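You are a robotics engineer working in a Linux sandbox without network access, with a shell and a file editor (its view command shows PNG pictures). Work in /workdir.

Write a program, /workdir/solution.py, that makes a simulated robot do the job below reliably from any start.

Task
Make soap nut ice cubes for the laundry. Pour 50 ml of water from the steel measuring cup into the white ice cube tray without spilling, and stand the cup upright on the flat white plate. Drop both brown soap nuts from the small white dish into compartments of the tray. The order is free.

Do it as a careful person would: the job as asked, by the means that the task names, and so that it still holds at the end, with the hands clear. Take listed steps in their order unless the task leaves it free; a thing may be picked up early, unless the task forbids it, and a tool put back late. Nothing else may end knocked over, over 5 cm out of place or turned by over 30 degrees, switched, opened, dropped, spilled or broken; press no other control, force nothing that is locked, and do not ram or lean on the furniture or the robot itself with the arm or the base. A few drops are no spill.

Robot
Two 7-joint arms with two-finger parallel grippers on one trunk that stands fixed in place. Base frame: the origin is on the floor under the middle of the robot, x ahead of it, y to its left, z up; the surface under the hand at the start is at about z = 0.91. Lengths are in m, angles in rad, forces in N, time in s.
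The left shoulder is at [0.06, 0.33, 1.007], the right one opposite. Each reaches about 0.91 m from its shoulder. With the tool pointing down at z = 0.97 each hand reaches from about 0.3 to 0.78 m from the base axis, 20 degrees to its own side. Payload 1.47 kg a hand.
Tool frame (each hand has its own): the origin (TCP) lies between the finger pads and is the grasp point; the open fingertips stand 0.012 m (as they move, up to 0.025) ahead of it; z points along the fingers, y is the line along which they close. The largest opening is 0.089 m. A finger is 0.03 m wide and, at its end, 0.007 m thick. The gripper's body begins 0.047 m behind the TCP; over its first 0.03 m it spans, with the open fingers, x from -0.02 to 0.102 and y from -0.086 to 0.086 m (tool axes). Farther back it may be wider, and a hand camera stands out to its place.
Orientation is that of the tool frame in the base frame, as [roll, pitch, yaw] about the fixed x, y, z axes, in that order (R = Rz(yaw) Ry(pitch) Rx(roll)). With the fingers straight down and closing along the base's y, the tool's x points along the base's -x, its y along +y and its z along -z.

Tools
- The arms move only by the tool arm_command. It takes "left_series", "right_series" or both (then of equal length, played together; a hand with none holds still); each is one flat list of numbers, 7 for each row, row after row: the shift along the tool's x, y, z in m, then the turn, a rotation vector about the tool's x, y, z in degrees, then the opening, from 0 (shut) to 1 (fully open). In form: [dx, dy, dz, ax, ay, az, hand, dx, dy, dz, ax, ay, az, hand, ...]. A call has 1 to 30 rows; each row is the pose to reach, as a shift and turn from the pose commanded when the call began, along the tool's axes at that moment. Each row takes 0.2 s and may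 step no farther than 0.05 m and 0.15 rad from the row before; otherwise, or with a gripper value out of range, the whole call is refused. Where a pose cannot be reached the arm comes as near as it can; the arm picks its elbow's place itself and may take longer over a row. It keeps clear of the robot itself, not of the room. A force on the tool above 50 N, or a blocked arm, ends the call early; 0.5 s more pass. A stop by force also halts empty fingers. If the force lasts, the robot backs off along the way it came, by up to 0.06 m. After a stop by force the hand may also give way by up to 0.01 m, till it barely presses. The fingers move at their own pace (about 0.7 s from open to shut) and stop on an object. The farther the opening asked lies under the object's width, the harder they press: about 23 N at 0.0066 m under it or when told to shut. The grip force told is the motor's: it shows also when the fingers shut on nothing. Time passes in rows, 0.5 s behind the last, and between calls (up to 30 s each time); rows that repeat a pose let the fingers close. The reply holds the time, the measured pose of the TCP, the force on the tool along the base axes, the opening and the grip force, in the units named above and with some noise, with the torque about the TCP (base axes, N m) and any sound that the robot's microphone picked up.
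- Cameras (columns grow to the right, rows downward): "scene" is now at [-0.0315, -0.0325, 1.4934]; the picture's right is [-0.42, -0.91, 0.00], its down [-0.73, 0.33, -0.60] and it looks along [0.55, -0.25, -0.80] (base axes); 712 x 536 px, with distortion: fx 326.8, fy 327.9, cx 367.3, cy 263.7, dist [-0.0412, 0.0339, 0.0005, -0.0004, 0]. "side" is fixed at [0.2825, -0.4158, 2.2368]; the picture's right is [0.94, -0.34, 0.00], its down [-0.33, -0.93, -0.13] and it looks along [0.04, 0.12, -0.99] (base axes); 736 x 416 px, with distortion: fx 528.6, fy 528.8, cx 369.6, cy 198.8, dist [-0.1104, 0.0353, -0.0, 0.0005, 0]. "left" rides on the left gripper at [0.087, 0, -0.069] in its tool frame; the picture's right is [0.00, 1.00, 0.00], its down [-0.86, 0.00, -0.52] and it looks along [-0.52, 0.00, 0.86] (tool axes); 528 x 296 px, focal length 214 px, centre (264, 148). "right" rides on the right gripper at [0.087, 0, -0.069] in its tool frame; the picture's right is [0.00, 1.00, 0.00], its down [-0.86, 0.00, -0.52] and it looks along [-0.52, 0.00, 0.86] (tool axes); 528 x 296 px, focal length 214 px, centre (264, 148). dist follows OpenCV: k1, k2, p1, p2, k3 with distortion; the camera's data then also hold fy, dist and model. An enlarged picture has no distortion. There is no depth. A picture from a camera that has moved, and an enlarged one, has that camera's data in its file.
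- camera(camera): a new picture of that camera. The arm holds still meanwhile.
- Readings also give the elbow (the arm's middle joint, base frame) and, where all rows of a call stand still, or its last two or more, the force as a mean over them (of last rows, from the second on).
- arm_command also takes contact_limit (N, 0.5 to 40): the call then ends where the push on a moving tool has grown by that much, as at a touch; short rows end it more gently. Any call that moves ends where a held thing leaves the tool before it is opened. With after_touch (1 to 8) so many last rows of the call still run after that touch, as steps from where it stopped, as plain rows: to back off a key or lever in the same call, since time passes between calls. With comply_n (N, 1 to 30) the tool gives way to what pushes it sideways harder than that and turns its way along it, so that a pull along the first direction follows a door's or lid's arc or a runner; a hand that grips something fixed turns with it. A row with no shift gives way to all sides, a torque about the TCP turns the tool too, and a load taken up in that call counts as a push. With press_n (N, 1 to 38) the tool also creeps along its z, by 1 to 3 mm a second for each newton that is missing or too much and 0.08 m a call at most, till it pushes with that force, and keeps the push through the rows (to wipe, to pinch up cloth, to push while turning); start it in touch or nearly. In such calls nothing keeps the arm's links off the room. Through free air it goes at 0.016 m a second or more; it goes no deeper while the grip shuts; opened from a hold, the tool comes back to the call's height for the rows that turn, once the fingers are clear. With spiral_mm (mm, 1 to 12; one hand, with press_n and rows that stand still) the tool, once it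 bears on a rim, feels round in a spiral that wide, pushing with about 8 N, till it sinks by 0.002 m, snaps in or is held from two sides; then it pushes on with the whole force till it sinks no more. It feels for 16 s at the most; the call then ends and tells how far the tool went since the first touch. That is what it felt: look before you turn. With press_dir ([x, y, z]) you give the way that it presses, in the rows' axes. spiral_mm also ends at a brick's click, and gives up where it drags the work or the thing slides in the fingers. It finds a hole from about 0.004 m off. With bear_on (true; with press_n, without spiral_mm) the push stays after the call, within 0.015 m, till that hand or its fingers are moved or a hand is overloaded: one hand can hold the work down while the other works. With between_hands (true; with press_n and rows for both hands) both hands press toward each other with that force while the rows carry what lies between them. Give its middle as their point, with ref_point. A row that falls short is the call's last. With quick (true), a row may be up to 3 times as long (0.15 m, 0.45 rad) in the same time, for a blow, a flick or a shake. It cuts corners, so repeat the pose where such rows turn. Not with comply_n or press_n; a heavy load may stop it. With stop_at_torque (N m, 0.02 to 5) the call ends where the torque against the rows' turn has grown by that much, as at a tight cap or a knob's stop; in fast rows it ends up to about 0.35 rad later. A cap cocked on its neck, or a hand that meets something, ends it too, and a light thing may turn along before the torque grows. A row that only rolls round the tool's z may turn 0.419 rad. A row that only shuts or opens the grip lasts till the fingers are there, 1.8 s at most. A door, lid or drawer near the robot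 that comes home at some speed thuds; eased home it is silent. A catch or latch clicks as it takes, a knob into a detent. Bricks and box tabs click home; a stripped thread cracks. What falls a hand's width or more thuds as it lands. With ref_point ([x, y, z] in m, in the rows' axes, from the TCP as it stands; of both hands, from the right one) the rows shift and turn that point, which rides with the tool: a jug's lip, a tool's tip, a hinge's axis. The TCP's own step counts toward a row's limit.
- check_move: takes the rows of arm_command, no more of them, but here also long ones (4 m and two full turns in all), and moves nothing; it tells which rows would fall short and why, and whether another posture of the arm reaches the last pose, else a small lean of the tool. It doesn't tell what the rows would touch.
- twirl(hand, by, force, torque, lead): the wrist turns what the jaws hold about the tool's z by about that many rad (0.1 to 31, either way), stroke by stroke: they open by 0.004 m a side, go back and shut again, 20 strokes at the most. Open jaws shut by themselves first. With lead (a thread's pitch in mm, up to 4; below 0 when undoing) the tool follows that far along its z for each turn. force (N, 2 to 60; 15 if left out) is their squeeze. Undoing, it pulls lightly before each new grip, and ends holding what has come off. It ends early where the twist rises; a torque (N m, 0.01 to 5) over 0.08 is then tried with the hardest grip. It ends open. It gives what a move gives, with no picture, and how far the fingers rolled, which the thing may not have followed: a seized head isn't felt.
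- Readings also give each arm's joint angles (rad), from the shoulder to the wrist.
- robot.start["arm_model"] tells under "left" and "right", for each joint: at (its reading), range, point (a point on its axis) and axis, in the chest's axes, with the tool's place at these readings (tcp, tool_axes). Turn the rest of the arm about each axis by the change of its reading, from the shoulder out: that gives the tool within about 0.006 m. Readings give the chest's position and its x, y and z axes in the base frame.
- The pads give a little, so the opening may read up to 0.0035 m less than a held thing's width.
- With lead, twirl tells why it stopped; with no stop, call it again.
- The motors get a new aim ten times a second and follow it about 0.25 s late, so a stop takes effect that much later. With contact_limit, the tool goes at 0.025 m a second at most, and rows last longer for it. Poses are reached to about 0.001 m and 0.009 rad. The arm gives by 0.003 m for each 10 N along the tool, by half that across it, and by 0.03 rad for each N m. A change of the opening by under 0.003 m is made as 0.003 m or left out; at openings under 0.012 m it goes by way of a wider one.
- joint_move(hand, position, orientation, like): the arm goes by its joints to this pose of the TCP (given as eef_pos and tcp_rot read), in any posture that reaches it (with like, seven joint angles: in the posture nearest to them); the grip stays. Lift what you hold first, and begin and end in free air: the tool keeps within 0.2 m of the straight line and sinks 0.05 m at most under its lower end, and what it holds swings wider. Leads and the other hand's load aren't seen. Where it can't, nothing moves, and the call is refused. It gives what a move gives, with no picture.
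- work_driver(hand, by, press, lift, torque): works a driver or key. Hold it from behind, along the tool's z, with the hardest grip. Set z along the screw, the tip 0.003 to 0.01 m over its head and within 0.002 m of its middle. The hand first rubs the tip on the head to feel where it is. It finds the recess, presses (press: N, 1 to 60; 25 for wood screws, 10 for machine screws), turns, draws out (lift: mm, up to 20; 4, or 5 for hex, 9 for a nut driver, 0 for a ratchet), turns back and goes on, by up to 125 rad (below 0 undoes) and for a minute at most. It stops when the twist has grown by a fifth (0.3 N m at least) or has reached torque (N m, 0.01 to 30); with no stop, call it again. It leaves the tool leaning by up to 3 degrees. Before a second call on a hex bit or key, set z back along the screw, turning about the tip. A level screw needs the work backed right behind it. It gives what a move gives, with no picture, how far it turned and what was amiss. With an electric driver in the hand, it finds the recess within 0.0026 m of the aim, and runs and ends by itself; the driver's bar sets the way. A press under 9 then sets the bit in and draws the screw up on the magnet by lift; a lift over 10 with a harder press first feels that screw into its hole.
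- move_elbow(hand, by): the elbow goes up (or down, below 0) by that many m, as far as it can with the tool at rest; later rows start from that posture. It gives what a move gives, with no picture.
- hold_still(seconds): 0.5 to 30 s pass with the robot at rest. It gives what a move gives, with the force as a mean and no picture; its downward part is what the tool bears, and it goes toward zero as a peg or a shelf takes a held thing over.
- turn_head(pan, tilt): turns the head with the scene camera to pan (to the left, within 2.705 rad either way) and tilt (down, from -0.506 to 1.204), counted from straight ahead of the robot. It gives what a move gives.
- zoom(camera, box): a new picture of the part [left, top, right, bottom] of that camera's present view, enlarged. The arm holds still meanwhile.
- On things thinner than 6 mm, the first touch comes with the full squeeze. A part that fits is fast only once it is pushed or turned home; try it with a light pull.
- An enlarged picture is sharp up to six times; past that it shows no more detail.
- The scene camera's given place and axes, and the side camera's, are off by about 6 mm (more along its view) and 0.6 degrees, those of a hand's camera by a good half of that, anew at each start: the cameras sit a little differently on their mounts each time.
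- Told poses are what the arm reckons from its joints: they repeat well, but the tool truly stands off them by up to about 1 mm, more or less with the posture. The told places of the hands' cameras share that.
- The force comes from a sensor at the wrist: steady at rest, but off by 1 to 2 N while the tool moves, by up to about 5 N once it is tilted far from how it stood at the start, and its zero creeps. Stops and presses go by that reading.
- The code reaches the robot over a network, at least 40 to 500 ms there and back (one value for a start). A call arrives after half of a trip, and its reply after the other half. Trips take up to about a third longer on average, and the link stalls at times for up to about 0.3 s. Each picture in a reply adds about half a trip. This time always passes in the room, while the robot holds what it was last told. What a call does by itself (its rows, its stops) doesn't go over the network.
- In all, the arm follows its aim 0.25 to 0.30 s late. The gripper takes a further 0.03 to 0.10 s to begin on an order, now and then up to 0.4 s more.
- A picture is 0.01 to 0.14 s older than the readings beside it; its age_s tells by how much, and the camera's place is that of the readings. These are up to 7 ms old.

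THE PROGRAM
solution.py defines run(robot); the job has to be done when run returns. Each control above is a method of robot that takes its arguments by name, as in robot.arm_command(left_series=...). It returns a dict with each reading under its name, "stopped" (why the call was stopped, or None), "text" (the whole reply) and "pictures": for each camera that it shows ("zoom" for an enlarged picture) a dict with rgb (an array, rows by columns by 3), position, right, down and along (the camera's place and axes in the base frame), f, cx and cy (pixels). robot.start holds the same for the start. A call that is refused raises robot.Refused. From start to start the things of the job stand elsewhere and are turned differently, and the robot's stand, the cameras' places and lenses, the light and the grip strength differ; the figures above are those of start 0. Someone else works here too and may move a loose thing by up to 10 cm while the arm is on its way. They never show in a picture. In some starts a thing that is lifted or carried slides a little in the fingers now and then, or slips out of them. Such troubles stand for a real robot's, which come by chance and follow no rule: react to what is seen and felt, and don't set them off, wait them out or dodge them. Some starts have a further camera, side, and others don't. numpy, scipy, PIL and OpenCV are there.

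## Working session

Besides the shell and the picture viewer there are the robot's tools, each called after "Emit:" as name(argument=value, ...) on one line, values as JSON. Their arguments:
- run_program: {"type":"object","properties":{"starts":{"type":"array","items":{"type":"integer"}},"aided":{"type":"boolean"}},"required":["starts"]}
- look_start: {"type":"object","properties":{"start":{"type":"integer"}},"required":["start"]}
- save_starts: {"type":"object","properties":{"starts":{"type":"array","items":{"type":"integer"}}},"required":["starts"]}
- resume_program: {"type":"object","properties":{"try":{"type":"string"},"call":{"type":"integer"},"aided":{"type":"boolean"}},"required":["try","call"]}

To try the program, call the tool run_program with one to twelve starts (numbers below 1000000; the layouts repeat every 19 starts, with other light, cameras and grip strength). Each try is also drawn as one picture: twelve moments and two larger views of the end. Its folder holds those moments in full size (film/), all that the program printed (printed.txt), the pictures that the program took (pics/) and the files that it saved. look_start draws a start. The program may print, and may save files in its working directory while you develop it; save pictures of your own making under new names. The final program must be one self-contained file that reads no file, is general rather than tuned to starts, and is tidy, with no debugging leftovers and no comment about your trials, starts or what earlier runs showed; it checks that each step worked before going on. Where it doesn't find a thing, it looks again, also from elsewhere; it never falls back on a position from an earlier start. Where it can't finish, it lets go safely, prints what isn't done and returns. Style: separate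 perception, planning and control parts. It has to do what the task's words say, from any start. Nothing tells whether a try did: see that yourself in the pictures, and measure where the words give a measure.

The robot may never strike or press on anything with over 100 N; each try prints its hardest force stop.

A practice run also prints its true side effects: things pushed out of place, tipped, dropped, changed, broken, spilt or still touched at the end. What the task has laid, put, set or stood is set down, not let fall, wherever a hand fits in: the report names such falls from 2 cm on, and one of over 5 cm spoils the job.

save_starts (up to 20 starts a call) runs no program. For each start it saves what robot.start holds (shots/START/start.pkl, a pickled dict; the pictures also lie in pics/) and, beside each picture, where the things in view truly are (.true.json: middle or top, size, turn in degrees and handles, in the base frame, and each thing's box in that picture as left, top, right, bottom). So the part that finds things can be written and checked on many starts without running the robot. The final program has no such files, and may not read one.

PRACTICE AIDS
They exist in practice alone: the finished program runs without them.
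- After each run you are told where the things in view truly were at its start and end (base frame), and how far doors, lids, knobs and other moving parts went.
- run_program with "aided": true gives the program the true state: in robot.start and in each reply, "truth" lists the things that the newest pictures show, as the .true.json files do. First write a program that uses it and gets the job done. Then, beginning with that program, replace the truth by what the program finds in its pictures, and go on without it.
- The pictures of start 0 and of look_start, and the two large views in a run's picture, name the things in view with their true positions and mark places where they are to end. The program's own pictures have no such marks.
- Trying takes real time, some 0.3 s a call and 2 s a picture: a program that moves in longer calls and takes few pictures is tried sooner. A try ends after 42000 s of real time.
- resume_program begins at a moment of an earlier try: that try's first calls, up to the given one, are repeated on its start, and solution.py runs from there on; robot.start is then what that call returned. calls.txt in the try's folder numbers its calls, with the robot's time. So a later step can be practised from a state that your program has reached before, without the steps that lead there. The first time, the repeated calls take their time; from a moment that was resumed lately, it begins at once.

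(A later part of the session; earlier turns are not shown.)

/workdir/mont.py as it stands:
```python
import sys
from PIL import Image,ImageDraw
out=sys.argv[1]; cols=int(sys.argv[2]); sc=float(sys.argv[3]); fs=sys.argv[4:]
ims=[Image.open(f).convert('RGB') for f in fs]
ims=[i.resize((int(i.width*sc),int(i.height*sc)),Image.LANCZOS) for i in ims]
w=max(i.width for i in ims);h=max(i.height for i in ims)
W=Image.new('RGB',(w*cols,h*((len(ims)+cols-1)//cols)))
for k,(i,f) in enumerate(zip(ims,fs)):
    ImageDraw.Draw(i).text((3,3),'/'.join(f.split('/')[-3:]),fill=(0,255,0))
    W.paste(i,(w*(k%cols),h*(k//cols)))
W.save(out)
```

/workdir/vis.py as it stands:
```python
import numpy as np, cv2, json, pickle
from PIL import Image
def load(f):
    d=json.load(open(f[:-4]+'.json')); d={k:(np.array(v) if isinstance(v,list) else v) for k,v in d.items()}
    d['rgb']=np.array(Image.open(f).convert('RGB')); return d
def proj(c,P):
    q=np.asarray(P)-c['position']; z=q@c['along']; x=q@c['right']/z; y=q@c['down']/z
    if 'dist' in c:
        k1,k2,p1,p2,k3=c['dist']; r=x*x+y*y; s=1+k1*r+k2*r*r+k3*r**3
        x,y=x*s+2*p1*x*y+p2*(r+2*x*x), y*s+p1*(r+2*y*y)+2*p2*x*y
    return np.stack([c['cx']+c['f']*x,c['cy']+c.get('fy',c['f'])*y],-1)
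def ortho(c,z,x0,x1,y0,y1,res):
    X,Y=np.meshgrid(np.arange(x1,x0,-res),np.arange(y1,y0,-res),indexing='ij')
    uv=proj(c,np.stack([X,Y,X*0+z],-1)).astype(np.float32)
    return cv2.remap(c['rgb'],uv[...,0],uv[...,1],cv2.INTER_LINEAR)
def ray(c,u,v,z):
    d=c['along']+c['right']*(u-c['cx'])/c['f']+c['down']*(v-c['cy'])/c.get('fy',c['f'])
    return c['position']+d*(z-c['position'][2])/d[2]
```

View /workdir/v/a.png

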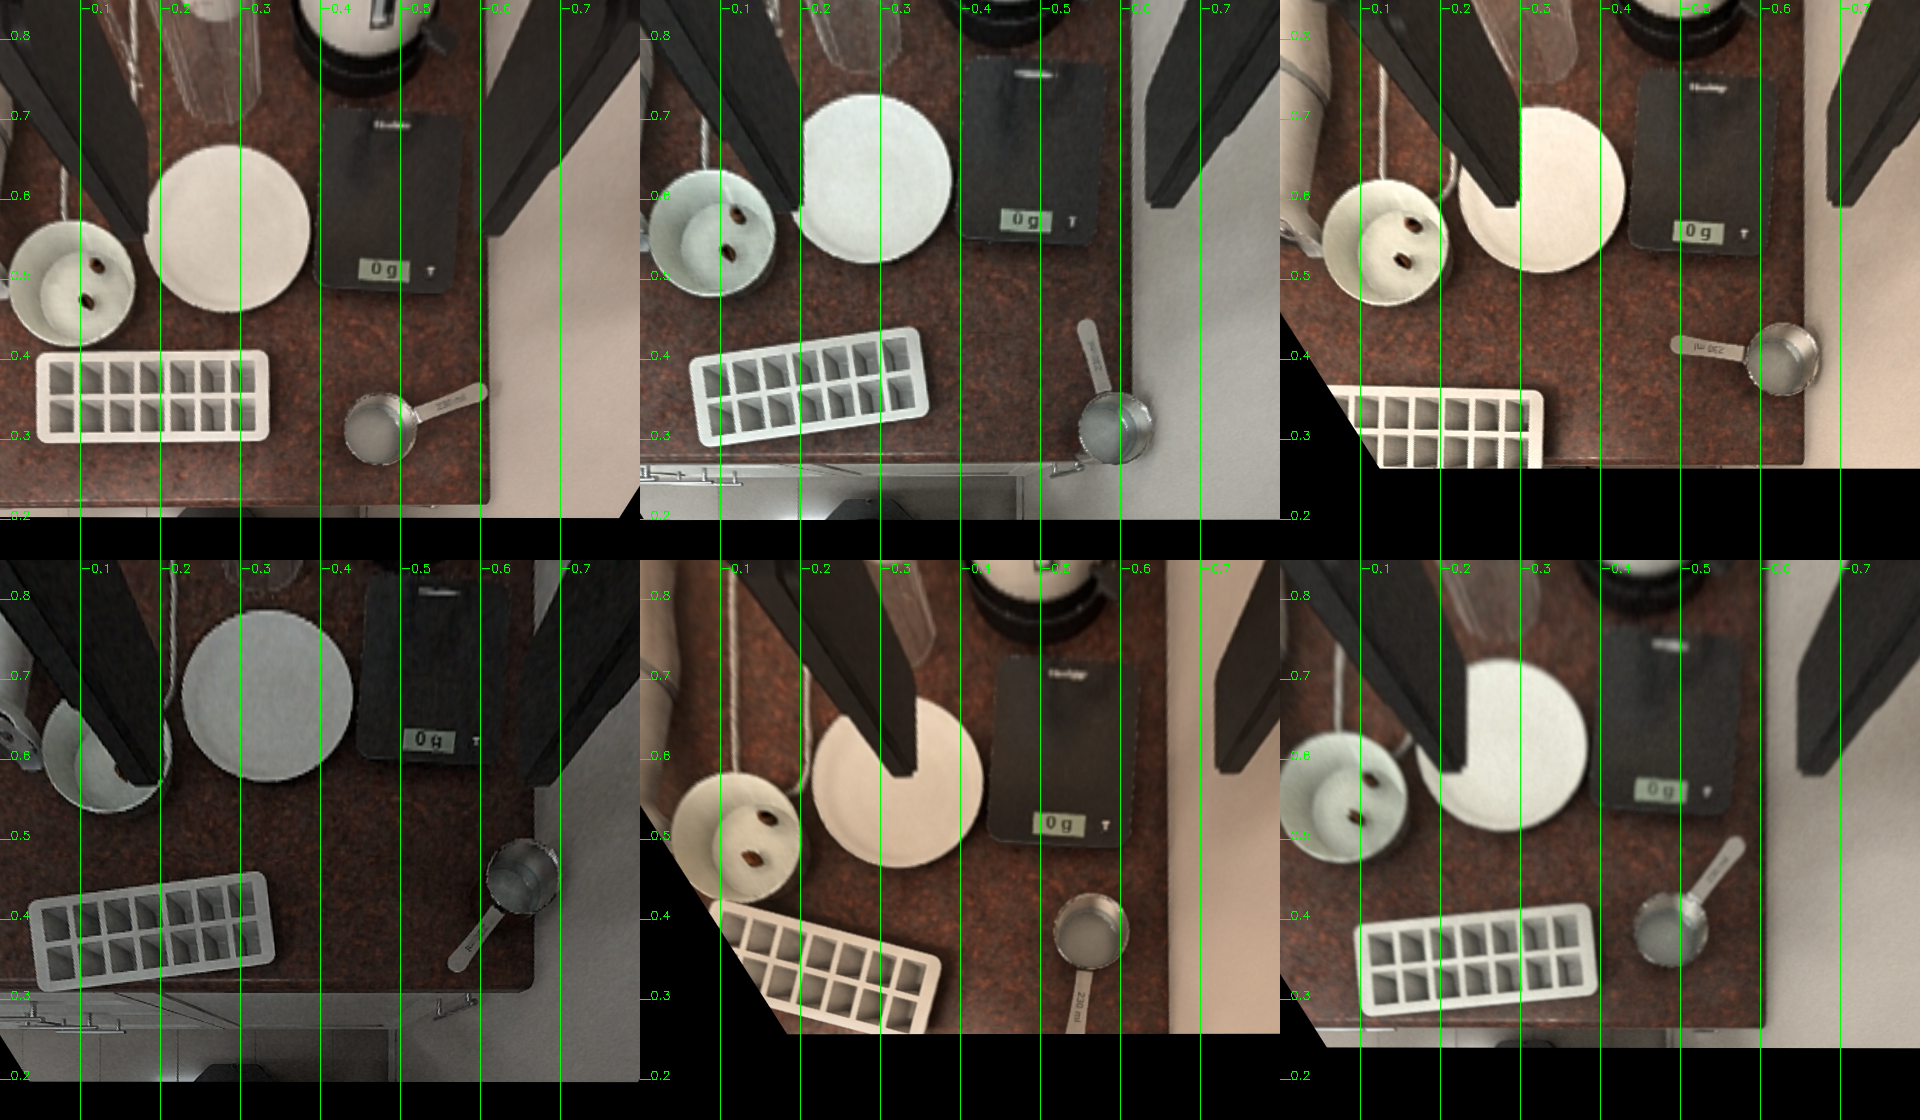

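Emit:
run_program(starts=[0,1,2,3,5,9], aided=true)

```text
start 0: the program ran to its end; ended at 7 s after 6 calls; force stops 0; side effects: ice tray was pushed out of place; pressed on worktop with the arm or base; picture: runs/003_start0/film.png
truly, at the start (base frame, m): measuring cup middle [0.321, -0.5, 0.936], turned -70.0 degrees; ice cube tray middle [0.35, -0.2, 0.926], turned -90.0 degrees; side plate middle [0.555, -0.285, 0.92], turned -90.0 degrees; soap nut middle [0.474, -0.111, 0.923], turned -107.0 degrees; soap nut middle [0.517, -0.125, 0.924], turned 157.0 degrees; whipping disc middle [0.497, 0.007, 0.942], turned to -0.0 degrees (shut 0.0, open 360.0); soap nut dish middle [0.486, -0.104, 0.925], turned -89.0 degrees; blender foot middle [0.574, 0.007, 0.941], turned -90.0 degrees; kitchen scale tare button middle [0.5, -0.529, 0.929], slid to -0.0 (shut 0.0, open 0.002); glass bowl middle [0.635, 0.25, 0.97], turned -90.0 degrees; kitchen scale middle [0.59, -0.48, 0.919], turned -94.0 degrees; stick blender middle [0.766, 0.006, 0.938], turned -90.0 degrees; white board middle [0.635, 0.25, 0.914], turned -88.0 degrees; blender high speed button middle [0.785, 0.008, 0.964], slid to -0.0 (shut 0.0, open 0.003)
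truly, at the end (base frame, m): measuring cup middle [0.321, -0.5, 0.936], turned -70.0 degrees; ice cube tray middle [0.387, -0.216, 0.94], turned -83.0 degrees; side plate middle [0.555, -0.285, 0.92], turned -90.0 degrees; soap nut middle [0.474, -0.111, 0.923], turned -107.0 degrees; soap nut middle [0.517, -0.125, 0.924], turned 157.0 degrees; whipping disc middle [0.497, 0.007, 0.942], turned to -0.0 degrees (shut 0.0, open 360.0); kitchen scale tare button middle [0.5, -0.529, 0.929], slid to -0.0 (shut 0.0, open 0.002); soap nut dish middle [0.486, -0.104, 0.925], turned -89.0 degrees; blender foot middle [0.574, 0.007, 0.941], turned -90.0 degrees; kitchen scale middle [0.59, -0.48, 0.919], turned -94.0 degrees; glass bowl middle [0.635, 0.25, 0.97], turned -90.0 degrees; stick blender middle [0.766, 0.006, 0.938], turned -90.0 degrees; white board middle [0.635, 0.25, 0.914], turned -88.0 degrees; blender high speed button middle [0.785, 0.008, 0.964], slid to -0.0 (shut 0.0, open 0.003)
truly, parts that move: whipping disc turns from 0 (shut) to 360 (open) degrees: -0 at the start, -0 to -0 on the way, -0 at the end; kitchen scale tare button slides from 0 (shut) to 2 (open) mm: -0 at the start, -0 to -0 on the way, -0 at the end; blender high speed button slides from 0 (shut) to 3 (open) mm: -0 at the start, -0 to -0 on the way, -0 at the end
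cup [ 0.30612212 -0.45912337  0.95      ]
STOP stopped in row 3 (right hand): the arm was blocked (upper arm on something outside); the commanded pose is now the measured one
STOP stopped in row 2 (right hand): the arm was blocked (upper arm on something outside); the commanded pose is now the measured one

start 1: the program ran to its end; ended at 7 s after 6 calls; force stops 0; side effects: none; picture: runs/003_start1/film.png
truly, at the start (base frame, m): measuring cup middle [0.345, -0.51, 0.936], turned 174.0 degrees; ice cube tray middle [0.312, -0.244, 0.926], turned -98.0 degrees; side plate middle [0.555, -0.285, 0.92], turned -90.0 degrees; soap nut middle [0.473, -0.108, 0.923], turned -99.0 degrees; soap nut middle [0.518, -0.125, 0.924], turned 156.0 degrees; whipping disc middle [0.497, 0.007, 0.942], turned to -0.0 degrees (shut 0.0, open 360.0); soap nut dish middle [0.486, -0.104, 0.925], turned -89.0 degrees; blender foot middle [0.574, 0.007, 0.941], turned -90.0 degrees
truly, at the end (base frame, m): measuring cup middle [0.345, -0.51, 0.936], turned 174.0 degrees; ice cube tray middle [0.312, -0.244, 0.926], turned -98.0 degrees; side plate middle [0.555, -0.285, 0.92], turned -90.0 degrees; soap nut middle [0.473, -0.108, 0.923], turned -99.0 degrees; soap nut middle [0.518, -0.125, 0.924], turned 156.0 degrees; kitchen scale tare button middle [0.5, -0.529, 0.929], slid to -0.0 (shut 0.0, open 0.002); kitchen scale middle [0.59, -0.48, 0.919], turned -94.0 degrees; whipping disc middle [0.497, 0.007, 0.942], turned to -0.0 degrees (shut 0.0, open 360.0); soap nut dish middle [0.486, -0.104, 0.925], turned -89.0 degrees; blender foot middle [0.574, 0.007, 0.941], turned -90.0 degrees; kettle switch middle [0.752, -0.538, 0.948],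 turned to 0.0 degrees (shut 0.0, open 14.0); measuring jug middle [0.745, -0.26, 0.982], turned 110.0 degrees; kettle lid middle [0.825, -0.456, 1.125], turned to -0.0 degrees (shut 0.0, open 82.0)
truly, parts that move: whipping disc turns from 0 (shut) to 360 (open) degrees: -0 at the start, -0 to -0 on the way, -0 at the end; kitchen scale tare button slides from 0 (shut) to 2 (open) mm: -0 at the start, -0 to -0 on the way, -0 at the end; kettle switch turns from 0 (shut) to 14 (open) degrees: 0 at the start, 0 to 0 on the way, 0 at the end; kettle lid turns from 0 (shut) to 82 (open) degrees: -0 at the start, -0 to -0 on the way, -0 at the end
cup [ 0.3882617  -0.51454699  0.95      ]

start 2: the program ran to its end; ended at 7 s after 6 calls; force stops 0; side effects: none; picture: runs/003_start2/film.png
truly, at the start (base frame, m): measuring cup middle [0.349, -0.546, 0.936], turned -128.0 degrees; ice cube tray middle [0.307, -0.258, 0.926], turned 86.0 degrees; side plate middle [0.555, -0.335, 0.92], turned -90.0 degrees; soap nut middle [0.475, -0.162, 0.923], turned -115.0 degrees; soap nut middle [0.518, -0.175, 0.924], turned 156.0 degrees; whipping disc middle [0.497, -0.043, 0.942], turned to -0.0 degrees (shut 0.0, open 360.0); soap nut dish middle [0.486, -0.154, 0.925], turned -89.0 degrees; blender foot middle [0.574, -0.043, 0.941], turned -90.0 degrees; glass bowl middle [0.635, 0.2, 0.97], turned -90.0 degrees; kitchen scale tare button middle [0.5, -0.579, 0.929], slid to -0.0 (shut 0.0, open 0.002); white board middle [0.635, 0.2, 0.914], turned -88.0 degrees; stick blender middle [0.766, -0.044, 0.938], turned -90.0 degrees; kitchen scale middle [0.59, -0.53, 0.919], turned -94.0 degrees; blender high speed button middle [0.785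, -0.042, 0.964], slid to -0.0 (shut 0.0, open 0.003)
truly, at the end (base frame, m): measuring cup middle [0.349, -0.546, 0.936], turned -128.0 degrees; ice cube tray middle [0.307, -0.257, 0.926], turned 86.0 degrees; side plate middle [0.555, -0.335, 0.92], turned -90.0 degrees; soap nut middle [0.475, -0.162, 0.923], turned -115.0 degrees; soap nut middle [0.518, -0.175, 0.924], turned 156.0 degrees; whipping disc middle [0.497, -0.043, 0.942], turned to -0.0 degrees (shut 0.0, open 360.0); kitchen scale tare button middle [0.5, -0.579, 0.929], slid to -0.0 (shut 0.0, open 0.002); soap nut dish middle [0.486, -0.154, 0.925], turned -89.0 degrees; blender foot middle [0.574, -0.043, 0.941], turned -90.0 degrees; kitchen scale middle [0.59, -0.53, 0.919], turned -94.0 degrees; glass bowl middle [0.635, 0.2, 0.97], turned -90.0 degrees; white board middle [0.635, 0.2, 0.914], turned -88.0 degrees; measuring jug middle [0.745, -0.31, 0.982], turned 110.0 degrees; stick blender middle [0.766, -0.044, 0.938], turned -90.0 degrees; kettle switch middle [0.752, -0.588, 0.948], turned to 0.0 degrees (shut 0.0, open 14.0); blender high speed button middle [0.785, -0.042, 0.964], slid to -0.0 (shut 0.0, open 0.003)
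truly, parts that move: whipping disc turns from 0 (shut) to 360 (open) degrees: -0 at the start, -0 to -0 on the way, -0 at the end; kitchen scale tare button slides from 0 (shut) to 2 (open) mm: -0 at the start, -0 to -0 on the way, -0 at the end; blender high speed button slides from 0 (shut) to 3 (open) mm: -0 at the start, -0 to -0 on the way, -0 at the end; kettle switch turns from 0 (shut) to 14 (open) degrees: 0 at the start, 0 to 0 on the way, 0 at the end
cup [ 0.37578127 -0.51172153  0.95      ]
STOP stopped in row 3 (right hand): the arm was blocked (upper arm on something outside); the commanded pose is now the measured one
STOP stopped in row 2 (right hand): the arm was blocked (upper arm on something outside); the commanded pose is now the measured one

start 3: the program ran to its end; ended at 7 s after 6 calls; force stops 0; side effects: none; picture: runs/003_start3/film.png
truly, at the start (base frame, m): measuring cup middle [0.339, -0.554, 0.936], turned 16.0 degrees; ice cube tray middle [0.353, -0.219, 0.926], turned -82.0 degrees; side plate middle [0.605, -0.285, 0.92], turned -90.0 degrees; soap nut middle [0.525, -0.112, 0.923], turned -115.0 degrees; soap nut middle [0.568, -0.125, 0.924], turned 156.0 degrees; whipping disc middle [0.547, 0.007, 0.942], turned to -0.0 degrees (shut 0.0, open 360.0); soap nut dish middle [0.536, -0.104, 0.925], turned -89.0 degrees; blender foot middle [0.624, 0.007, 0.941], turned -90.0 degrees; kitchen scale tare button middle [0.55, -0.529, 0.929], slid to -0.0 (shut 0.0, open 0.002)
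truly, at the end (base frame, m): measuring cup middle [0.339, -0.554, 0.936], turned 16.0 degrees; ice cube tray middle [0.353, -0.219, 0.926], turned -82.0 degrees; side plate middle [0.605, -0.285, 0.92], turned -90.0 degrees; soap nut middle [0.525, -0.112, 0.923], turned -115.0 degrees; soap nut middle [0.568, -0.125, 0.924], turned 156.0 degrees; kitchen scale tare button middle [0.55, -0.529, 0.929], slid to -0.0 (shut 0.0, open 0.002); whipping disc middle [0.547, 0.007, 0.942], turned to -0.0 degrees (shut 0.0, open 360.0); soap nut dish middle [0.536, -0.104, 0.925], turned -89.0 degrees; kitchen scale middle [0.64, -0.48, 0.919], turned -94.0 degrees; blender foot middle [0.624, 0.007, 0.941], turned -90.0 degrees
truly, parts that move: whipping disc turns from 0 (shut) to 360 (open) degrees: -0 at the start, -0 to -0 on the way, -0 at the end; kitchen scale tare button slides from 0 (shut) to 2 (open) mm: -0 at the start, -0 to -0 on the way, -0 at the end
cup [ 0.29718512 -0.56599022  0.95      ]

start 5: the program ran to its end; ended at 6 s after 6 calls; force stops 0; side effects: none; picture: runs/003_start5/film.png
truly, at the start (base frame, m): measuring cup middle [0.343, -0.522, 0.936], turned -163.0 degrees; ice cube tray middle [0.35, -0.2, 0.926], turned -90.0 degrees; side plate middle [0.555, -0.285, 0.92], turned -90.0 degrees; soap nut middle [0.474, -0.111, 0.923], turned -107.0 degrees; soap nut middle [0.517, -0.125, 0.924], turned 157.0 degrees; whipping disc middle [0.497, 0.007, 0.942], turned to -0.0 degrees (shut 0.0, open 360.0); soap nut dish middle [0.486, -0.104, 0.925], turned -89.0 degrees; kitchen scale tare button middle [0.5, -0.529, 0.929], slid to -0.0 (shut 0.0, open 0.002); kitchen scale middle [0.59, -0.48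, 0.919], turned -94.0 degrees; blender foot middle [0.574, 0.007, 0.941], turned -90.0 degrees
truly, at the end (base frame, m): measuring cup middle [0.343, -0.522, 0.936], turned -163.0 degrees; ice cube tray middle [0.35, -0.2, 0.926], turned -90.0 degrees; side plate middle [0.555, -0.285, 0.92], turned -90.0 degrees; soap nut middle [0.474, -0.111, 0.923], turned -107.0 degrees; soap nut middle [0.517, -0.125, 0.924], turned 157.0 degrees; kitchen scale tare button middle [0.5, -0.529, 0.929], slid to -0.0 (shut 0.0, open 0.002); whipping disc middle [0.497, 0.007, 0.942], turned to -0.0 degrees (shut 0.0, open 360.0); soap nut dish middle [0.486, -0.104, 0.925], turned -89.0 degrees; kitchen scale middle [0.59, -0.48, 0.919], turned -94.0 degrees; blender foot middle [0.574, 0.007, 0.941], turned -90.0 degrees; kettle switch middle [0.752, -0.538, 0.948], turned to 0.0 degrees (shut 0.0, open 14.0); kettle lid middle [0.825, -0.456, 1.125], turned to -0.0 degrees (shut 0.0, open 82.0); measuring jug middle [0.745, -0.26, 0.982], turned 110.0 degrees
truly, parts that move: whipping disc turns from 0 (shut) to 360 (open) degrees: -0 at the start, -0 to -0 on the way, -0 at the end; kitchen scale tare button slides from 0 (shut) to 2 (open) mm: -0 at the start, -0 to -0 on the way, -0 at the end; kettle switch turns from 0 (shut) to 14 (open) degrees: 0 at the start, 0 to 0 on the way, 0 at the end; kettle lid turns from 0 (shut) to 82 (open) degrees: -0 at the start, -0 to -0 on the way, -0 at the end
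cup [ 0.38459926 -0.50928183  0.95      ]

start 9: the program ran to its end; ended at 7 s after 6 calls; force stops 0; side effects: none; picture: runs/003_start9/film.png
truly, at the start (base frame, m): measuring cup middle [0.342, -0.263, 0.936], turned -148.0 degrees; ice cube tray middle [0.375, 0.001, 0.926], turned 99.0 degrees; side plate middle [0.605, -0.235, 0.92], turned -90.0 degrees; soap nut middle [0.523, -0.058, 0.923], turned -99.0 degrees; soap nut middle [0.568, -0.075, 0.924], turned 156.0 degrees; whipping disc middle [0.547, 0.057, 0.942], turned to -0.0 degrees (shut 0.0, open 360.0); soap nut dish middle [0.536, -0.054, 0.925], turned -89.0 degrees; blender foot middle [0.624, 0.057, 0.941], turned -90.0 degrees
truly, at the end (base frame, m): measuring cup middle [0.342, -0.263, 0.936], turned -148.0 degrees; ice cube tray middle [0.375, 0.001, 0.926], turned 99.0 degrees; side plate middle [0.605, -0.235, 0.92], turned -90.0 degrees; soap nut middle [0.523, -0.058, 0.923], turned -99.0 degrees; soap nut middle [0.568, -0.075, 0.924], turned 156.0 degrees; soap nut dish middle [0.536, -0.054, 0.925], turned -89.0 degrees; whipping disc middle [0.547, 0.057, 0.942], turned to -0.0 degrees (shut 0.0, open 360.0); blender foot middle [0.624, 0.057, 0.941], turned -90.0 degrees; kitchen scale tare button middle [0.55, -0.479, 0.929], slid to -0.0 (shut 0.0, open 0.002); kitchen scale middle [0.64, -0.43, 0.919], turned -94.0 degrees; measuring jug middle [0.795, -0.21, 0.982], turned 110.0 degrees
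truly, parts that move: whipping disc turns from 0 (shut) to 360 (open) degrees: -0 at the start, -0 to -0 on the way, -0 at the end; kitchen scale tare button slides from 0 (shut) to 2 (open) mm: -0 at the start, -0 to -0 on the way, -0 at the end
cup [ 0.37889009 -0.23994851  0.95      ]
```

```bash
cd /workdir; python3 -c "
from PIL import Image
print(Image.open('runs/003_start0/film.png').size, Image.open('runs/003_start0/film/00_0s.png').size)"; ls runs/003_start0/film; python3 mont.py v/a.png 4 0.95 runs/00[3]_start*/pics/*zoom.png
```

```text
(1280, 1000) (640, 400)
00_0s.png
01_0s.png
02_0s.png
03_5s.png
04_5s.png
05_5s.png
06_5s.png
07_5s.png
08_5s.png
09_7s.png
10_7s.png
11_7s.png
```

View /workdir/runs/003_start0/film.png

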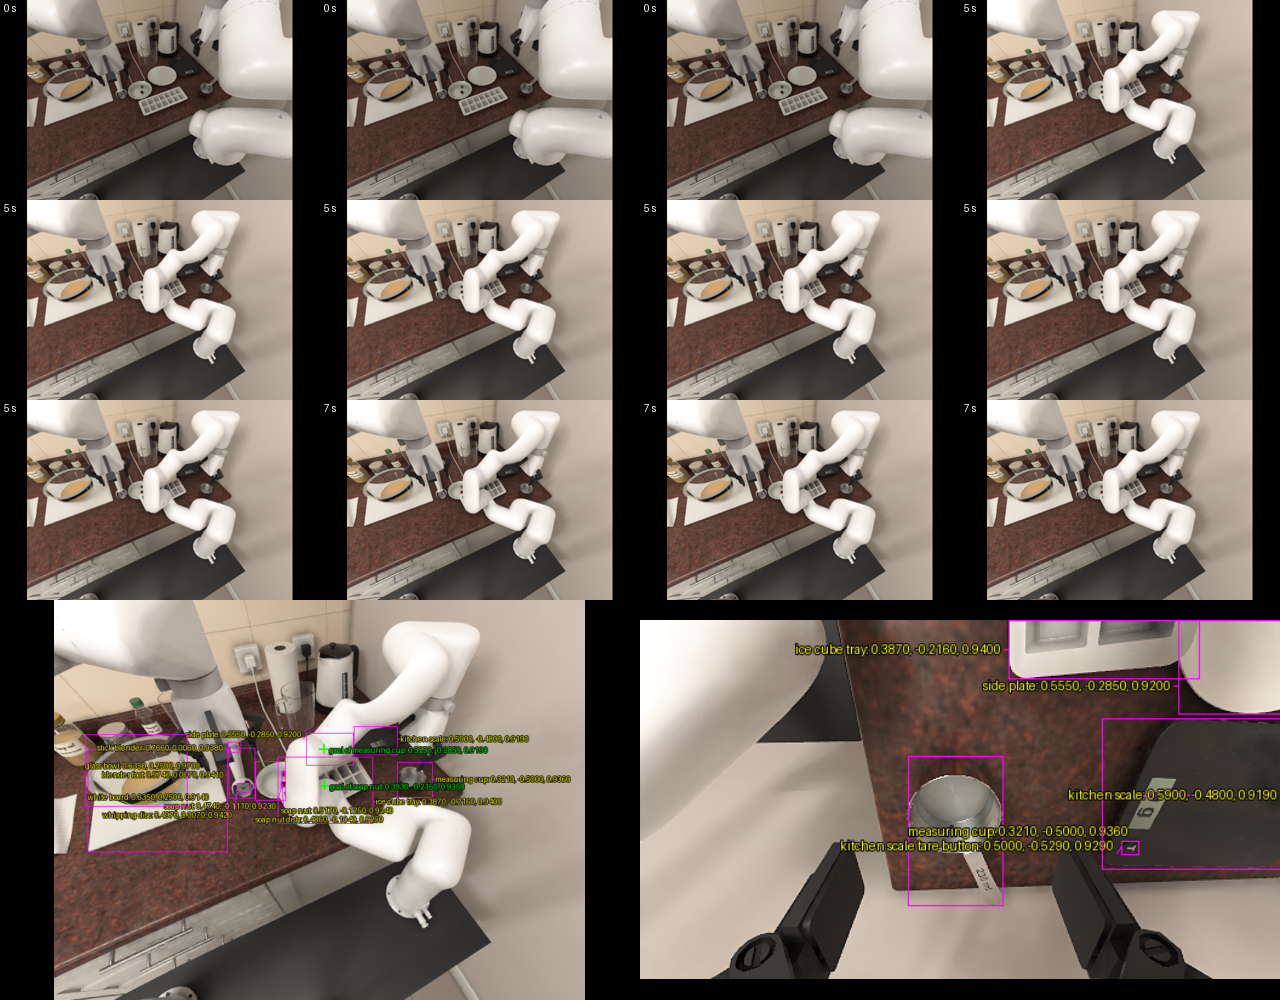

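View /workdir/v/a.png

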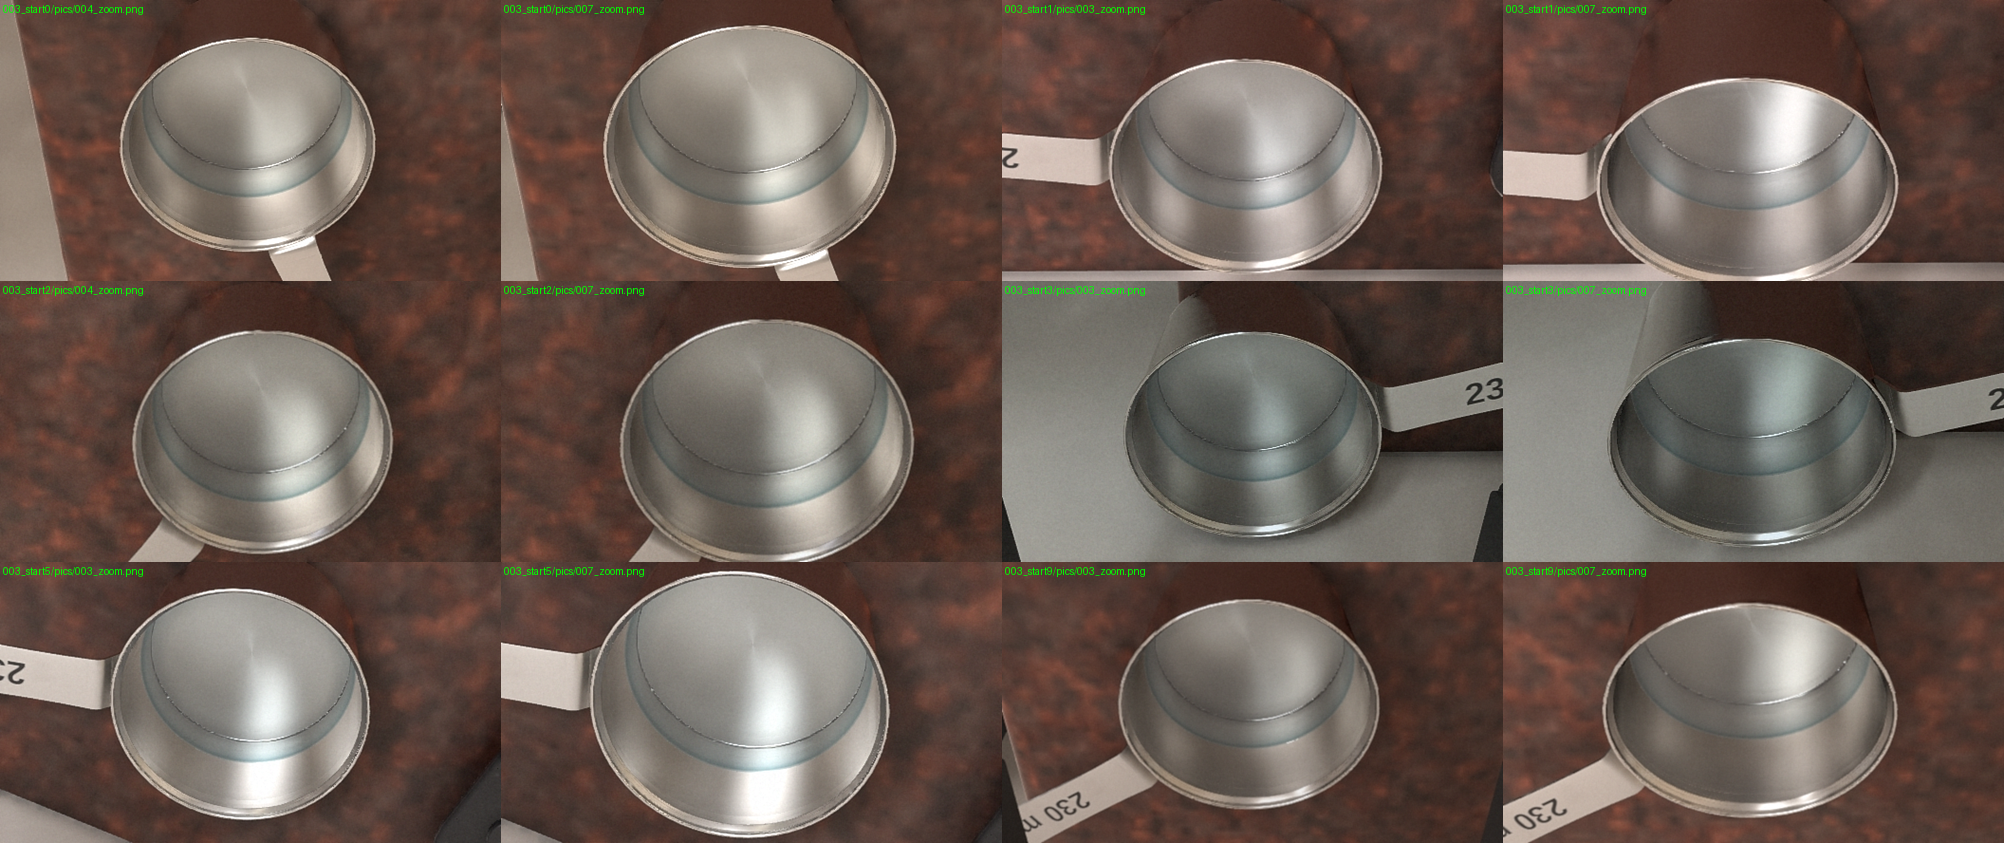

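```bash
cd /workdir; cat > /tmp/fit.py <<'E'
import sys; sys.path.insert(0,'/workdir')
from vis import *
import glob,re
from scipy import ndimage as ni, optimize as op
def samp(img,uv): return ni.map_coordinates(img,[uv[...,1],uv[...,0]],order=1,mode='nearest')
def circ(c,r,z,th): return np.stack([c[0]+r*np.cos(th),c[1]+r*np.sin(th),z+0*th],-1)
out=[]
for d in sorted(glob.glob('runs/003_start*')):
    c0=np.array([float(x) for x in re.search(r'cup \[(.*)\]',open(d+'/printed.txt').read()).group(1).split()])
    for f in sorted(glob.glob(d+'/pics/*zoom.png')):
        c=load(f); g=c['rgb'].astype(float); L=ni.gaussian_filter(g.mean(2),0.7)
        th=np.linspace(0,2*np.pi,180,endpoint=False)
        def sc(p,e=0.0004):
            a=samp(L,proj(c,circ(p,0.039-e,p[2],th))); b=samp(L,proj(c,circ(p,0.039+e,p[2],th)))
            return -np.mean(np.tanh((a-b)/40))
        best=min(((sc([c0[0]+dx,c0[1]+dy,0.961+dz],0.0007),dx,dy,dz) for dx in np.arange(-.006,.0061,.001) for dy in np.arange(-.006,.0061,.001) for dz in np.arange(-.006,.0061,.002)))
        p=np.array([c0[0],c0[1],0.961])+best[1:]
        p=op.minimize(lambda q:sc(q/1000),p*1000,method='Nelder-Mead',options=dict(initial_simplex=p*1000+np.vstack([np.zeros(3),np.eye(3)*.5]))).x/1000
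        az=np.arctan2(p[1]-c['position'][1],p[0]-c['position'][0]); t2=az+np.linspace(-1.3,1.3,120)
        B=ni.gaussian_filter((g[...,2]+g[...,1])/2-g[...,0],0.8)/ni.gaussian_filter(g.mean(2)+10,0.8)
        rs=np.arange(0.030,0.040,0.0001); ds=np.arange(0.015,0.058,0.0002)
        ridge=np.abs(L-ni.gaussian_filter(L,2))
        S=np.array([[samp(ridge,proj(c,circ(p,r,p[2]-dd,t2))).mean() for dd in ds] for r in rs]); S[:,ds<0.042]=0
        i,j=np.unravel_index(S.argmax(),S.shape)
        Wt=np.array([[ (samp(B,proj(c,circ(p,r-0.0003,p[2]-dd-0.0003,t2)))-samp(B,proj(c,circ(p,r+0.0003,p[2]-dd+0.0003,t2)))).mean() for dd in ds] for r in rs])
        k,l=np.unravel_index(Wt.argmax(),Wt.shape)
        print(f[5:],'rim',np.round((p-[c0[0],c0[1],0.962])*1000,1),'bottom r,d',round(rs[i]*1000,1),round(ds[j]*1000,1),'water r,d',round(rs[k]*1000,1),round(ds[l]*1000,1))
E
python3 /tmp/fit.py
```

```text
003_start0/pics/004_zoom.png rim [-2.6  2.3  0.9] bottom r,d 34.4 42.0 water r,d 35.5 25.2
003_start0/pics/007_zoom.png rim [-2.4  2.2  0.5] bottom r,d 34.5 42.0 water r,d 35.3 24.8
003_start1/pics/003_zoom.png rim [-3.  -0.6  5.1] bottom r,d 37.0 42.2 water r,d 38.2 26.6
003_start1/pics/007_zoom.png rim [-1.7  1.   6.8] bottom r,d 38.0 42.0 water r,d 35.7 24.0
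003_start2/pics/004_zoom.png rim [ 2.  -3.4  0.4] bottom r,d 37.3 44.2 water r,d 38.6 26.4
003_start2/pics/007_zoom.png rim [ 2.3 -3.4 -0.2] bottom r,d 37.5 44.2 water r,d 38.9 26.6
003_start3/pics/003_zoom.png rim [-0.2 -0.9  1.7] bottom r,d 35.3 42.0 water r,d 35.2 23.4
003_start3/pics/007_zoom.png rim [-0.8  1.1  2.8] bottom r,d 36.8 42.0 water r,d 35.0 23.2
003_start5/pics/003_zoom.png rim [-6.1  1.9  3.9] bottom r,d 37.0 47.2 water r,d 38.3 35.0
003_start5/pics/007_zoom.png rim [-4.1 -0.5 -2.3] bottom r,d 35.1 43.2 water r,d 36.8 31.2
003_start9/pics/003_zoom.png rim [-1.7  4.7  0.7] bottom r,d 34.5 42.2 water r,d 35.2 26.4
003_start9/pics/007_zoom.png rim [-0.9  6.   0.9] bottom r,d 35.4 42.0 water r,d 35.5 26.6
```

```bash
cd /workdir; cat > lib1.py <<'E'
import numpy as np, json
from scipy.spatial.transform import Rotation as Rot
from scipy.optimize import least_squares
UP=np.array([0,0,1.])
def rv(v): return Rot.from_rotvec(v).as_matrix()
def heading(a): return np.array([np.cos(a),np.sin(a),0.])
def tool_rot(yaw,lean=0.):
    """tool x toward yaw; lean>0 swings the fingers toward tool x (camera on top)"""
    x=heading(yaw); return np.column_stack([x,np.cross(-UP,x),-UP])@rv([0,lean,0])
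class Kin:
    def __init__(s,m,chest):
        s.q0=np.array(m['at']); s.lim=np.array(m['range']); s.pt=np.array(m['point'])+chest; s.ax=np.array(m['axis']); s.ax/=np.linalg.norm(s.ax,axis=1)[:,None]
        s.tcp=np.array(m['tcp'])+chest; s.R0=Rot.from_matrix(np.array(m['tool_axes']).T).as_matrix()
    def fk(s,q):
        Rs=rv(s.ax*(q-s.q0)[:,None]); R=np.eye(3); t=np.zeros(3); P=[];A=[]
        for i in range(7):
            P.append(R@s.pt[i]+t); A.append(R@s.ax[i]); R=R@Rs[i]; t=P[-1]-R@s.pt[i]
        return R@s.tcp+t,R@s.R0,np.array(P),np.array(A)
    def ik(s,q,p,R,pull=0.,it=30):
        q=np.array(q,float)
        for k in range(it):
            p0,R0,P,A=s.fk(q); e=np.r_[p-p0,Rot.from_matrix(R@R0.T).as_rotvec()]
            J=np.vstack([np.cross(A,p0-P).T,A.T]); Ji=J.T@np.linalg.inv(J@J.T+1e-5*np.eye(6))
            d=Ji@e
            if pull and k<it-5: d+=(np.eye(7)-Ji@J)@(-pull*q*np.array([0,0,1,0,.3,0,0]))
            elif np.abs(e).max()<1e-4: break
            q+=d*min(1,0.5/np.abs(d).max())
        return q,np.abs(e).max()
class A:
    def __init__(s,robot,side):
        s.r=robot; s.side=side; s.up(robot.start); s.grip=min(1,s.w/0.089)
        if 'arm_model' in robot.start: s.k=Kin(robot.start['arm_model'][side],np.array(robot.start['chest position']))
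    def up(s,o):
        s.o=o; s.p=np.array(o[s.side+'_eef_pos']); s.R=Rot.from_euler('xyz',o[s.side+'_tcp_rot']).as_matrix(); s.w=o[s.side+'_width']; s.q=np.array(o[s.side+'_joint angles']); return o
    def path(s,poses,**kw):
        for i in range(0,len(poses),30):
            rows=[]
            for p,R in poses[i:i+30]: rows+=list(s.R.T@(p-s.p))+list(np.degrees(Rot.from_matrix(s.R.T@R).as_rotvec()))+[s.grip]
            o=s.up(s.r.arm_command(**{s.side+'_series':[float(x) for x in rows]},**kw))
            if o['stopped']: print('STOP',o['stopped']); break
        return o
    def go(s,p,R=None,grip=None,step=0.04,ang=0.12,**kw):
        p=np.array(p,float); R=s.R if R is None else R
        if grip is not None: s.grip=grip
        d=p-s.p; w=Rot.from_matrix(s.R.T@R).as_rotvec()
        n=int(max(1,np.ceil(np.linalg.norm(d)/step),np.ceil(np.linalg.norm(w)/ang)))
        poses=[(s.p+d*i/n,s.R@rv(w*i/n)) for i in range(1,n+1)]
        q=s.q
        for pp,RR in poses: q,_=s.k.ik(q,pp,RR)
        o=s.path(poses,**kw)
        print('go',np.round(s.p,4),'q',s.q,'dq pred',np.round(s.q-q,2))
        return o
    def jump(s,p,R):
        best=None
        for j7 in (-2,0,2):
            q,e=s.k.ik([np.arctan2(p[1]-s.k.pt[0][1],p[0]-0.06)*s.k.ax[0][2],-0.3,0,1.8,0,1.6,j7],np.array(p),R,pull=0.5)
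            if e<1e-3 and (np.abs(q[6])<3.0) and (best is None or abs(q[6])<abs(best[6])): best=q
        o=s.up(s.r.joint_move(hand=s.side,position=[float(x) for x in p],orientation=Rot.from_matrix(R).as_euler('xyz').tolist(),like=best.tolist()))
        print('jump',np.round(best,2),s.q,o['stopped']); return o
    def zoom(s,P,rad):
        cam=s.p+s.R@np.array([0.087,0,-0.069]); q=s.R.T@(np.array(P)-cam); z=q@[-0.516,0,0.857]
        u=264+213.7*q[1]/z; v=148+213.7*(q@[-0.857,0,-0.516])/z; h=213.7*rad/z
        return s.r.zoom(camera=s.side,box=[int(max(0,u-h)),int(max(0,v-h)),int(min(528,u+h)),int(min(296,v+h))])
def find(o,name): return [t for t in o['truth'] if t['name']==name]
E
python3 - <<'E'
import pickle
from lib1 import *
s=pickle.load(open('shots/0/start.pkl','rb'))
k=Kin(s['arm_model']['right'],np.array(s['chest position']))
print(k.fk(np.array([-0.96,-0.757,0.351,2.48,0.243,1.395,2.398]))[:2])
np.set_printoptions(precision=3,suppress=True)
print(k.fk(np.zeros(7)))
for p,yaw,lean in [((.306,-.459,.95),110,25),((.297,-.566,.95),-112,45),((.297,-.566,.95),-120,45),((.389,-.616,.95),-90,45),((.35,-.25,1.0),90,-40),((.35,-.25,1.0),0,-40),((.30,-.25,1.0),0,25),((.30,-.25,1.0),90,25),((.30,-.25,1.0),-90,45),((.30,-.25,1.0),-90,-20)]:
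    q,e=k.ik([np.arctan2(p[1]+.33,p[0]-.06),-0.3,0,1.8,0,1.6,-np.radians(yaw)],np.array(p),tool_rot(np.radians(yaw),np.radians(lean)),pull=0.5,it=60)
    P=k.fk(q)[2]; print(p,yaw,lean,q,round(e,4),'elbow',P[3],'wrist',P[5])
E
```

```text
(array([ 0.30614215, -0.45859806,  1.02012325]), array([[-9.99998991e-01,  2.25098599e-04, -1.40235340e-03],
       [ 2.22078730e-04,  9.99997657e-01,  2.15321289e-03],
       [ 1.40283480e-03,  2.15289928e-03, -9.99996699e-01]]))
(array([-0.041, -0.33 ,  1.889]), array([[-1., -0., -0.],
       [ 0., -1., -0.],
       [-0., -0.,  1.]]), array([[ 0.06 , -0.33 ,  1.007],
       [ 0.06 , -0.33 ,  1.007],
       [ 0.06 , -0.33 ,  1.3  ],
       [ 0.113, -0.33 ,  1.3  ],
       [ 0.035, -0.33 ,  1.643],
       [ 0.035, -0.33 ,  1.643],
       [-0.041, -0.33 ,  1.74 ]]), array([[ 0.,  0.,  1.],
       [ 0.,  1.,  0.],
       [-0., -0.,  1.],
       [ 0.,  1.,  0.],
       [ 0.,  0.,  1.],
       [-0.,  1., -0.],
       [-0., -0.,  1.]]))
(0.306, -0.459, 0.95) 110 25 [-0.655 -0.331 -0.016  2.41   0.22   1.443 -2.659] 0.0 elbow [ 0.023 -0.303  1.301] wrist [ 0.288 -0.512  1.202]
(0.297, -0.566, 0.95) -112 45 [-0.407 -0.445  0.086  2.658 -0.84   1.149  2.073] 0.0 elbow [-0.011 -0.295  1.294] wrist [ 0.291 -0.403  1.15 ]
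(0.297, -0.566, 0.95) -120 45 [-0.374 -0.357  0.062  2.575 -0.795  1.246  2.17 ] 0.0 elbow [ 0.012 -0.308  1.3  ] wrist [ 0.315 -0.41   1.155]
(0.389, -0.616, 0.95) -90 45 [-0.541 -0.261  0.074  2.537 -1.068  0.781  1.869] 0.0 elbow [ 0.041 -0.314  1.304] wrist [ 0.316 -0.457  1.14 ]
(0.35, -0.25, 1.0) 90 -40 [ 0.661 -0.292  0.028  2.312 -0.513  1.605 -0.773] 0.0 elbow [ 0.032 -0.35   1.303] wrist [ 0.297 -0.133  1.224]
(0.35, -0.25, 1.0) 0 -40 [ 0.171 -0.003 -0.     1.977  0.114  1.857  0.164] 0.0 elbow [ 0.111 -0.321  1.3  ] wrist [ 0.451 -0.262  1.237]
(0.3, -0.25, 1.0) 0 25 [ 0.405 -1.251  0.059  2.911 -0.139  1.086  0.475] 0.0 elbow [-0.182 -0.43   1.149] wrist [ 0.135 -0.285  1.195]
(0.3, -0.25, 1.0) 90 25 [ 0.041 -0.856 -0.085  2.68   0.382  1.34  -1.679] 0.0 elbow [-0.126 -0.342  1.239] wrist [ 0.225 -0.347  1.227]
(0.3, -0.25, 1.0) -90 45 [ 0.799 -0.361  0.028  2.393 -0.498  1.72   2.476] 0.0 elbow [ 0.021 -0.368  1.3  ] wrist [ 0.253 -0.118  1.217]
(0.3, -0.25, 1.0) -90 -20 [ 0.101 -0.86  -0.071  2.668  0.304  1.325  1.552] 0.0 elbow [-0.127 -0.353  1.238] wrist [ 0.224 -0.333  1.232]
```

```bash
cd /workdir; cat lib1.py > solution.py; cat >> solution.py <<'E'
def run(robot):
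    a=A(robot,'right'); l=A(robot,'left')
    l.go([0.33,0.3,1.25])
    cup=find(robot.start,'measuring cup')[0]; tray=find(robot.start,'ice cube tray')[0]; plate=find(robot.start,'side plate')[0]
    c=np.array(cup['centre']); y=np.radians(cup['yaw']); c=c-0.0435*heading(y); c[2]=0.961
    t=np.array(tray['centre']); sc=np.array(plate['centre'])+[0.035,-0.195,0]
    lean=np.radians(30); yaw=y+np.pi
    R=tool_rot(yaw,lean)
    a.jump(c+[0,0,0.15],R)
    a.go(c+[0,0,0.06],R); a.zoom(c,0.045)
    g=c-[0,0,0.014]
    a.go(g,R,step=0.015); robot.camera(camera='right')
    o=a.go(g,R,grip=0.); print('w',a.w,o['right_grip_force'])
    robot.camera(camera='right')
    def weigh():
        o=robot.hold_still(seconds=3); print('F',o['right_mean force'],o['right_wrist_torque'],a.w, [ (k['centre'],k['tilt'],k['yaw']) for k in find(o,'measuring cup')])
    weigh()
    a.go(g+[0,0,0.08],step=0.01); robot.camera(camera='right'); weigh()
    # pour toward +y
    Ru=tool_rot(np.pi/2,lean); d=heading(np.pi/2)
    lip=np.array([t[0],t[1]-0.03,0.942+0.062])
    off=-0.039*d-0.014*UP
    a.go(lip+off,Ru,step=0.015,ang=0.06); weigh()
    def pose(deg):
        T=rv(np.cross(UP,d)*np.radians(deg)); h=0.052*np.cos(np.radians(deg))+0.010
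        return np.array([lip[0],lip[1],0.942+h])+T@off,T@Ru
    prev=0
    for deg in (35,42,46,50,54,58,62):
        a.path([pose(x) for x in np.linspace(prev,deg,int(np.ceil((deg-prev)/(3 if deg<40 else 1)))+1)[1:]]); prev=deg
        o=robot.camera(camera='right'); print(deg,[ (k['centre'],k['tilt'],k['yaw']) for k in find(o,'measuring cup')]); weigh()
        if deg in (50,62): robot.zoom(camera='scene',box=[280,180,480,330])
    a.path([pose(x) for x in np.linspace(prev,0,20)[1:]]); weigh()
    robot.camera(camera='right')
    a.go([sc[0],sc[1]+0.01,a.p[2]],tool_rot(0,lean),step=0.02,ang=0.08)
    a.go([sc[0],sc[1]+0.01,0.928+0.037+0.012],step=0.01)
    a.go([sc[0],sc[1]+0.01,0.928+0.037-0.01],step=0.002,contact_limit=2)
    a.go(a.p,grip=1.); a.go(a.p+[0,0,0.08])
    a.go(a.p+[-0.1,0,0.05]); robot.camera(camera='right')
    R=tool_rot(0,np.radians(31)); a.go(np.array([t[0],t[1],1.12])-R@[0.087,0,-0.069],R); robot.zoom(camera='right',box=[84,48,444,248])
    # wall
    R=tool_rot(-np.pi/2,np.radians(60)); a.go([0.4,-0.45,1.1],R,grip=0.); a.go([0.4,-0.52,1.1],R)
    o=a.go([0.4,-0.62,1.1],R,step=0.004,contact_limit=3); print(o['text'])
    a.go([0.4,-0.5,1.1],R)
E
```

```text
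(no output)
```

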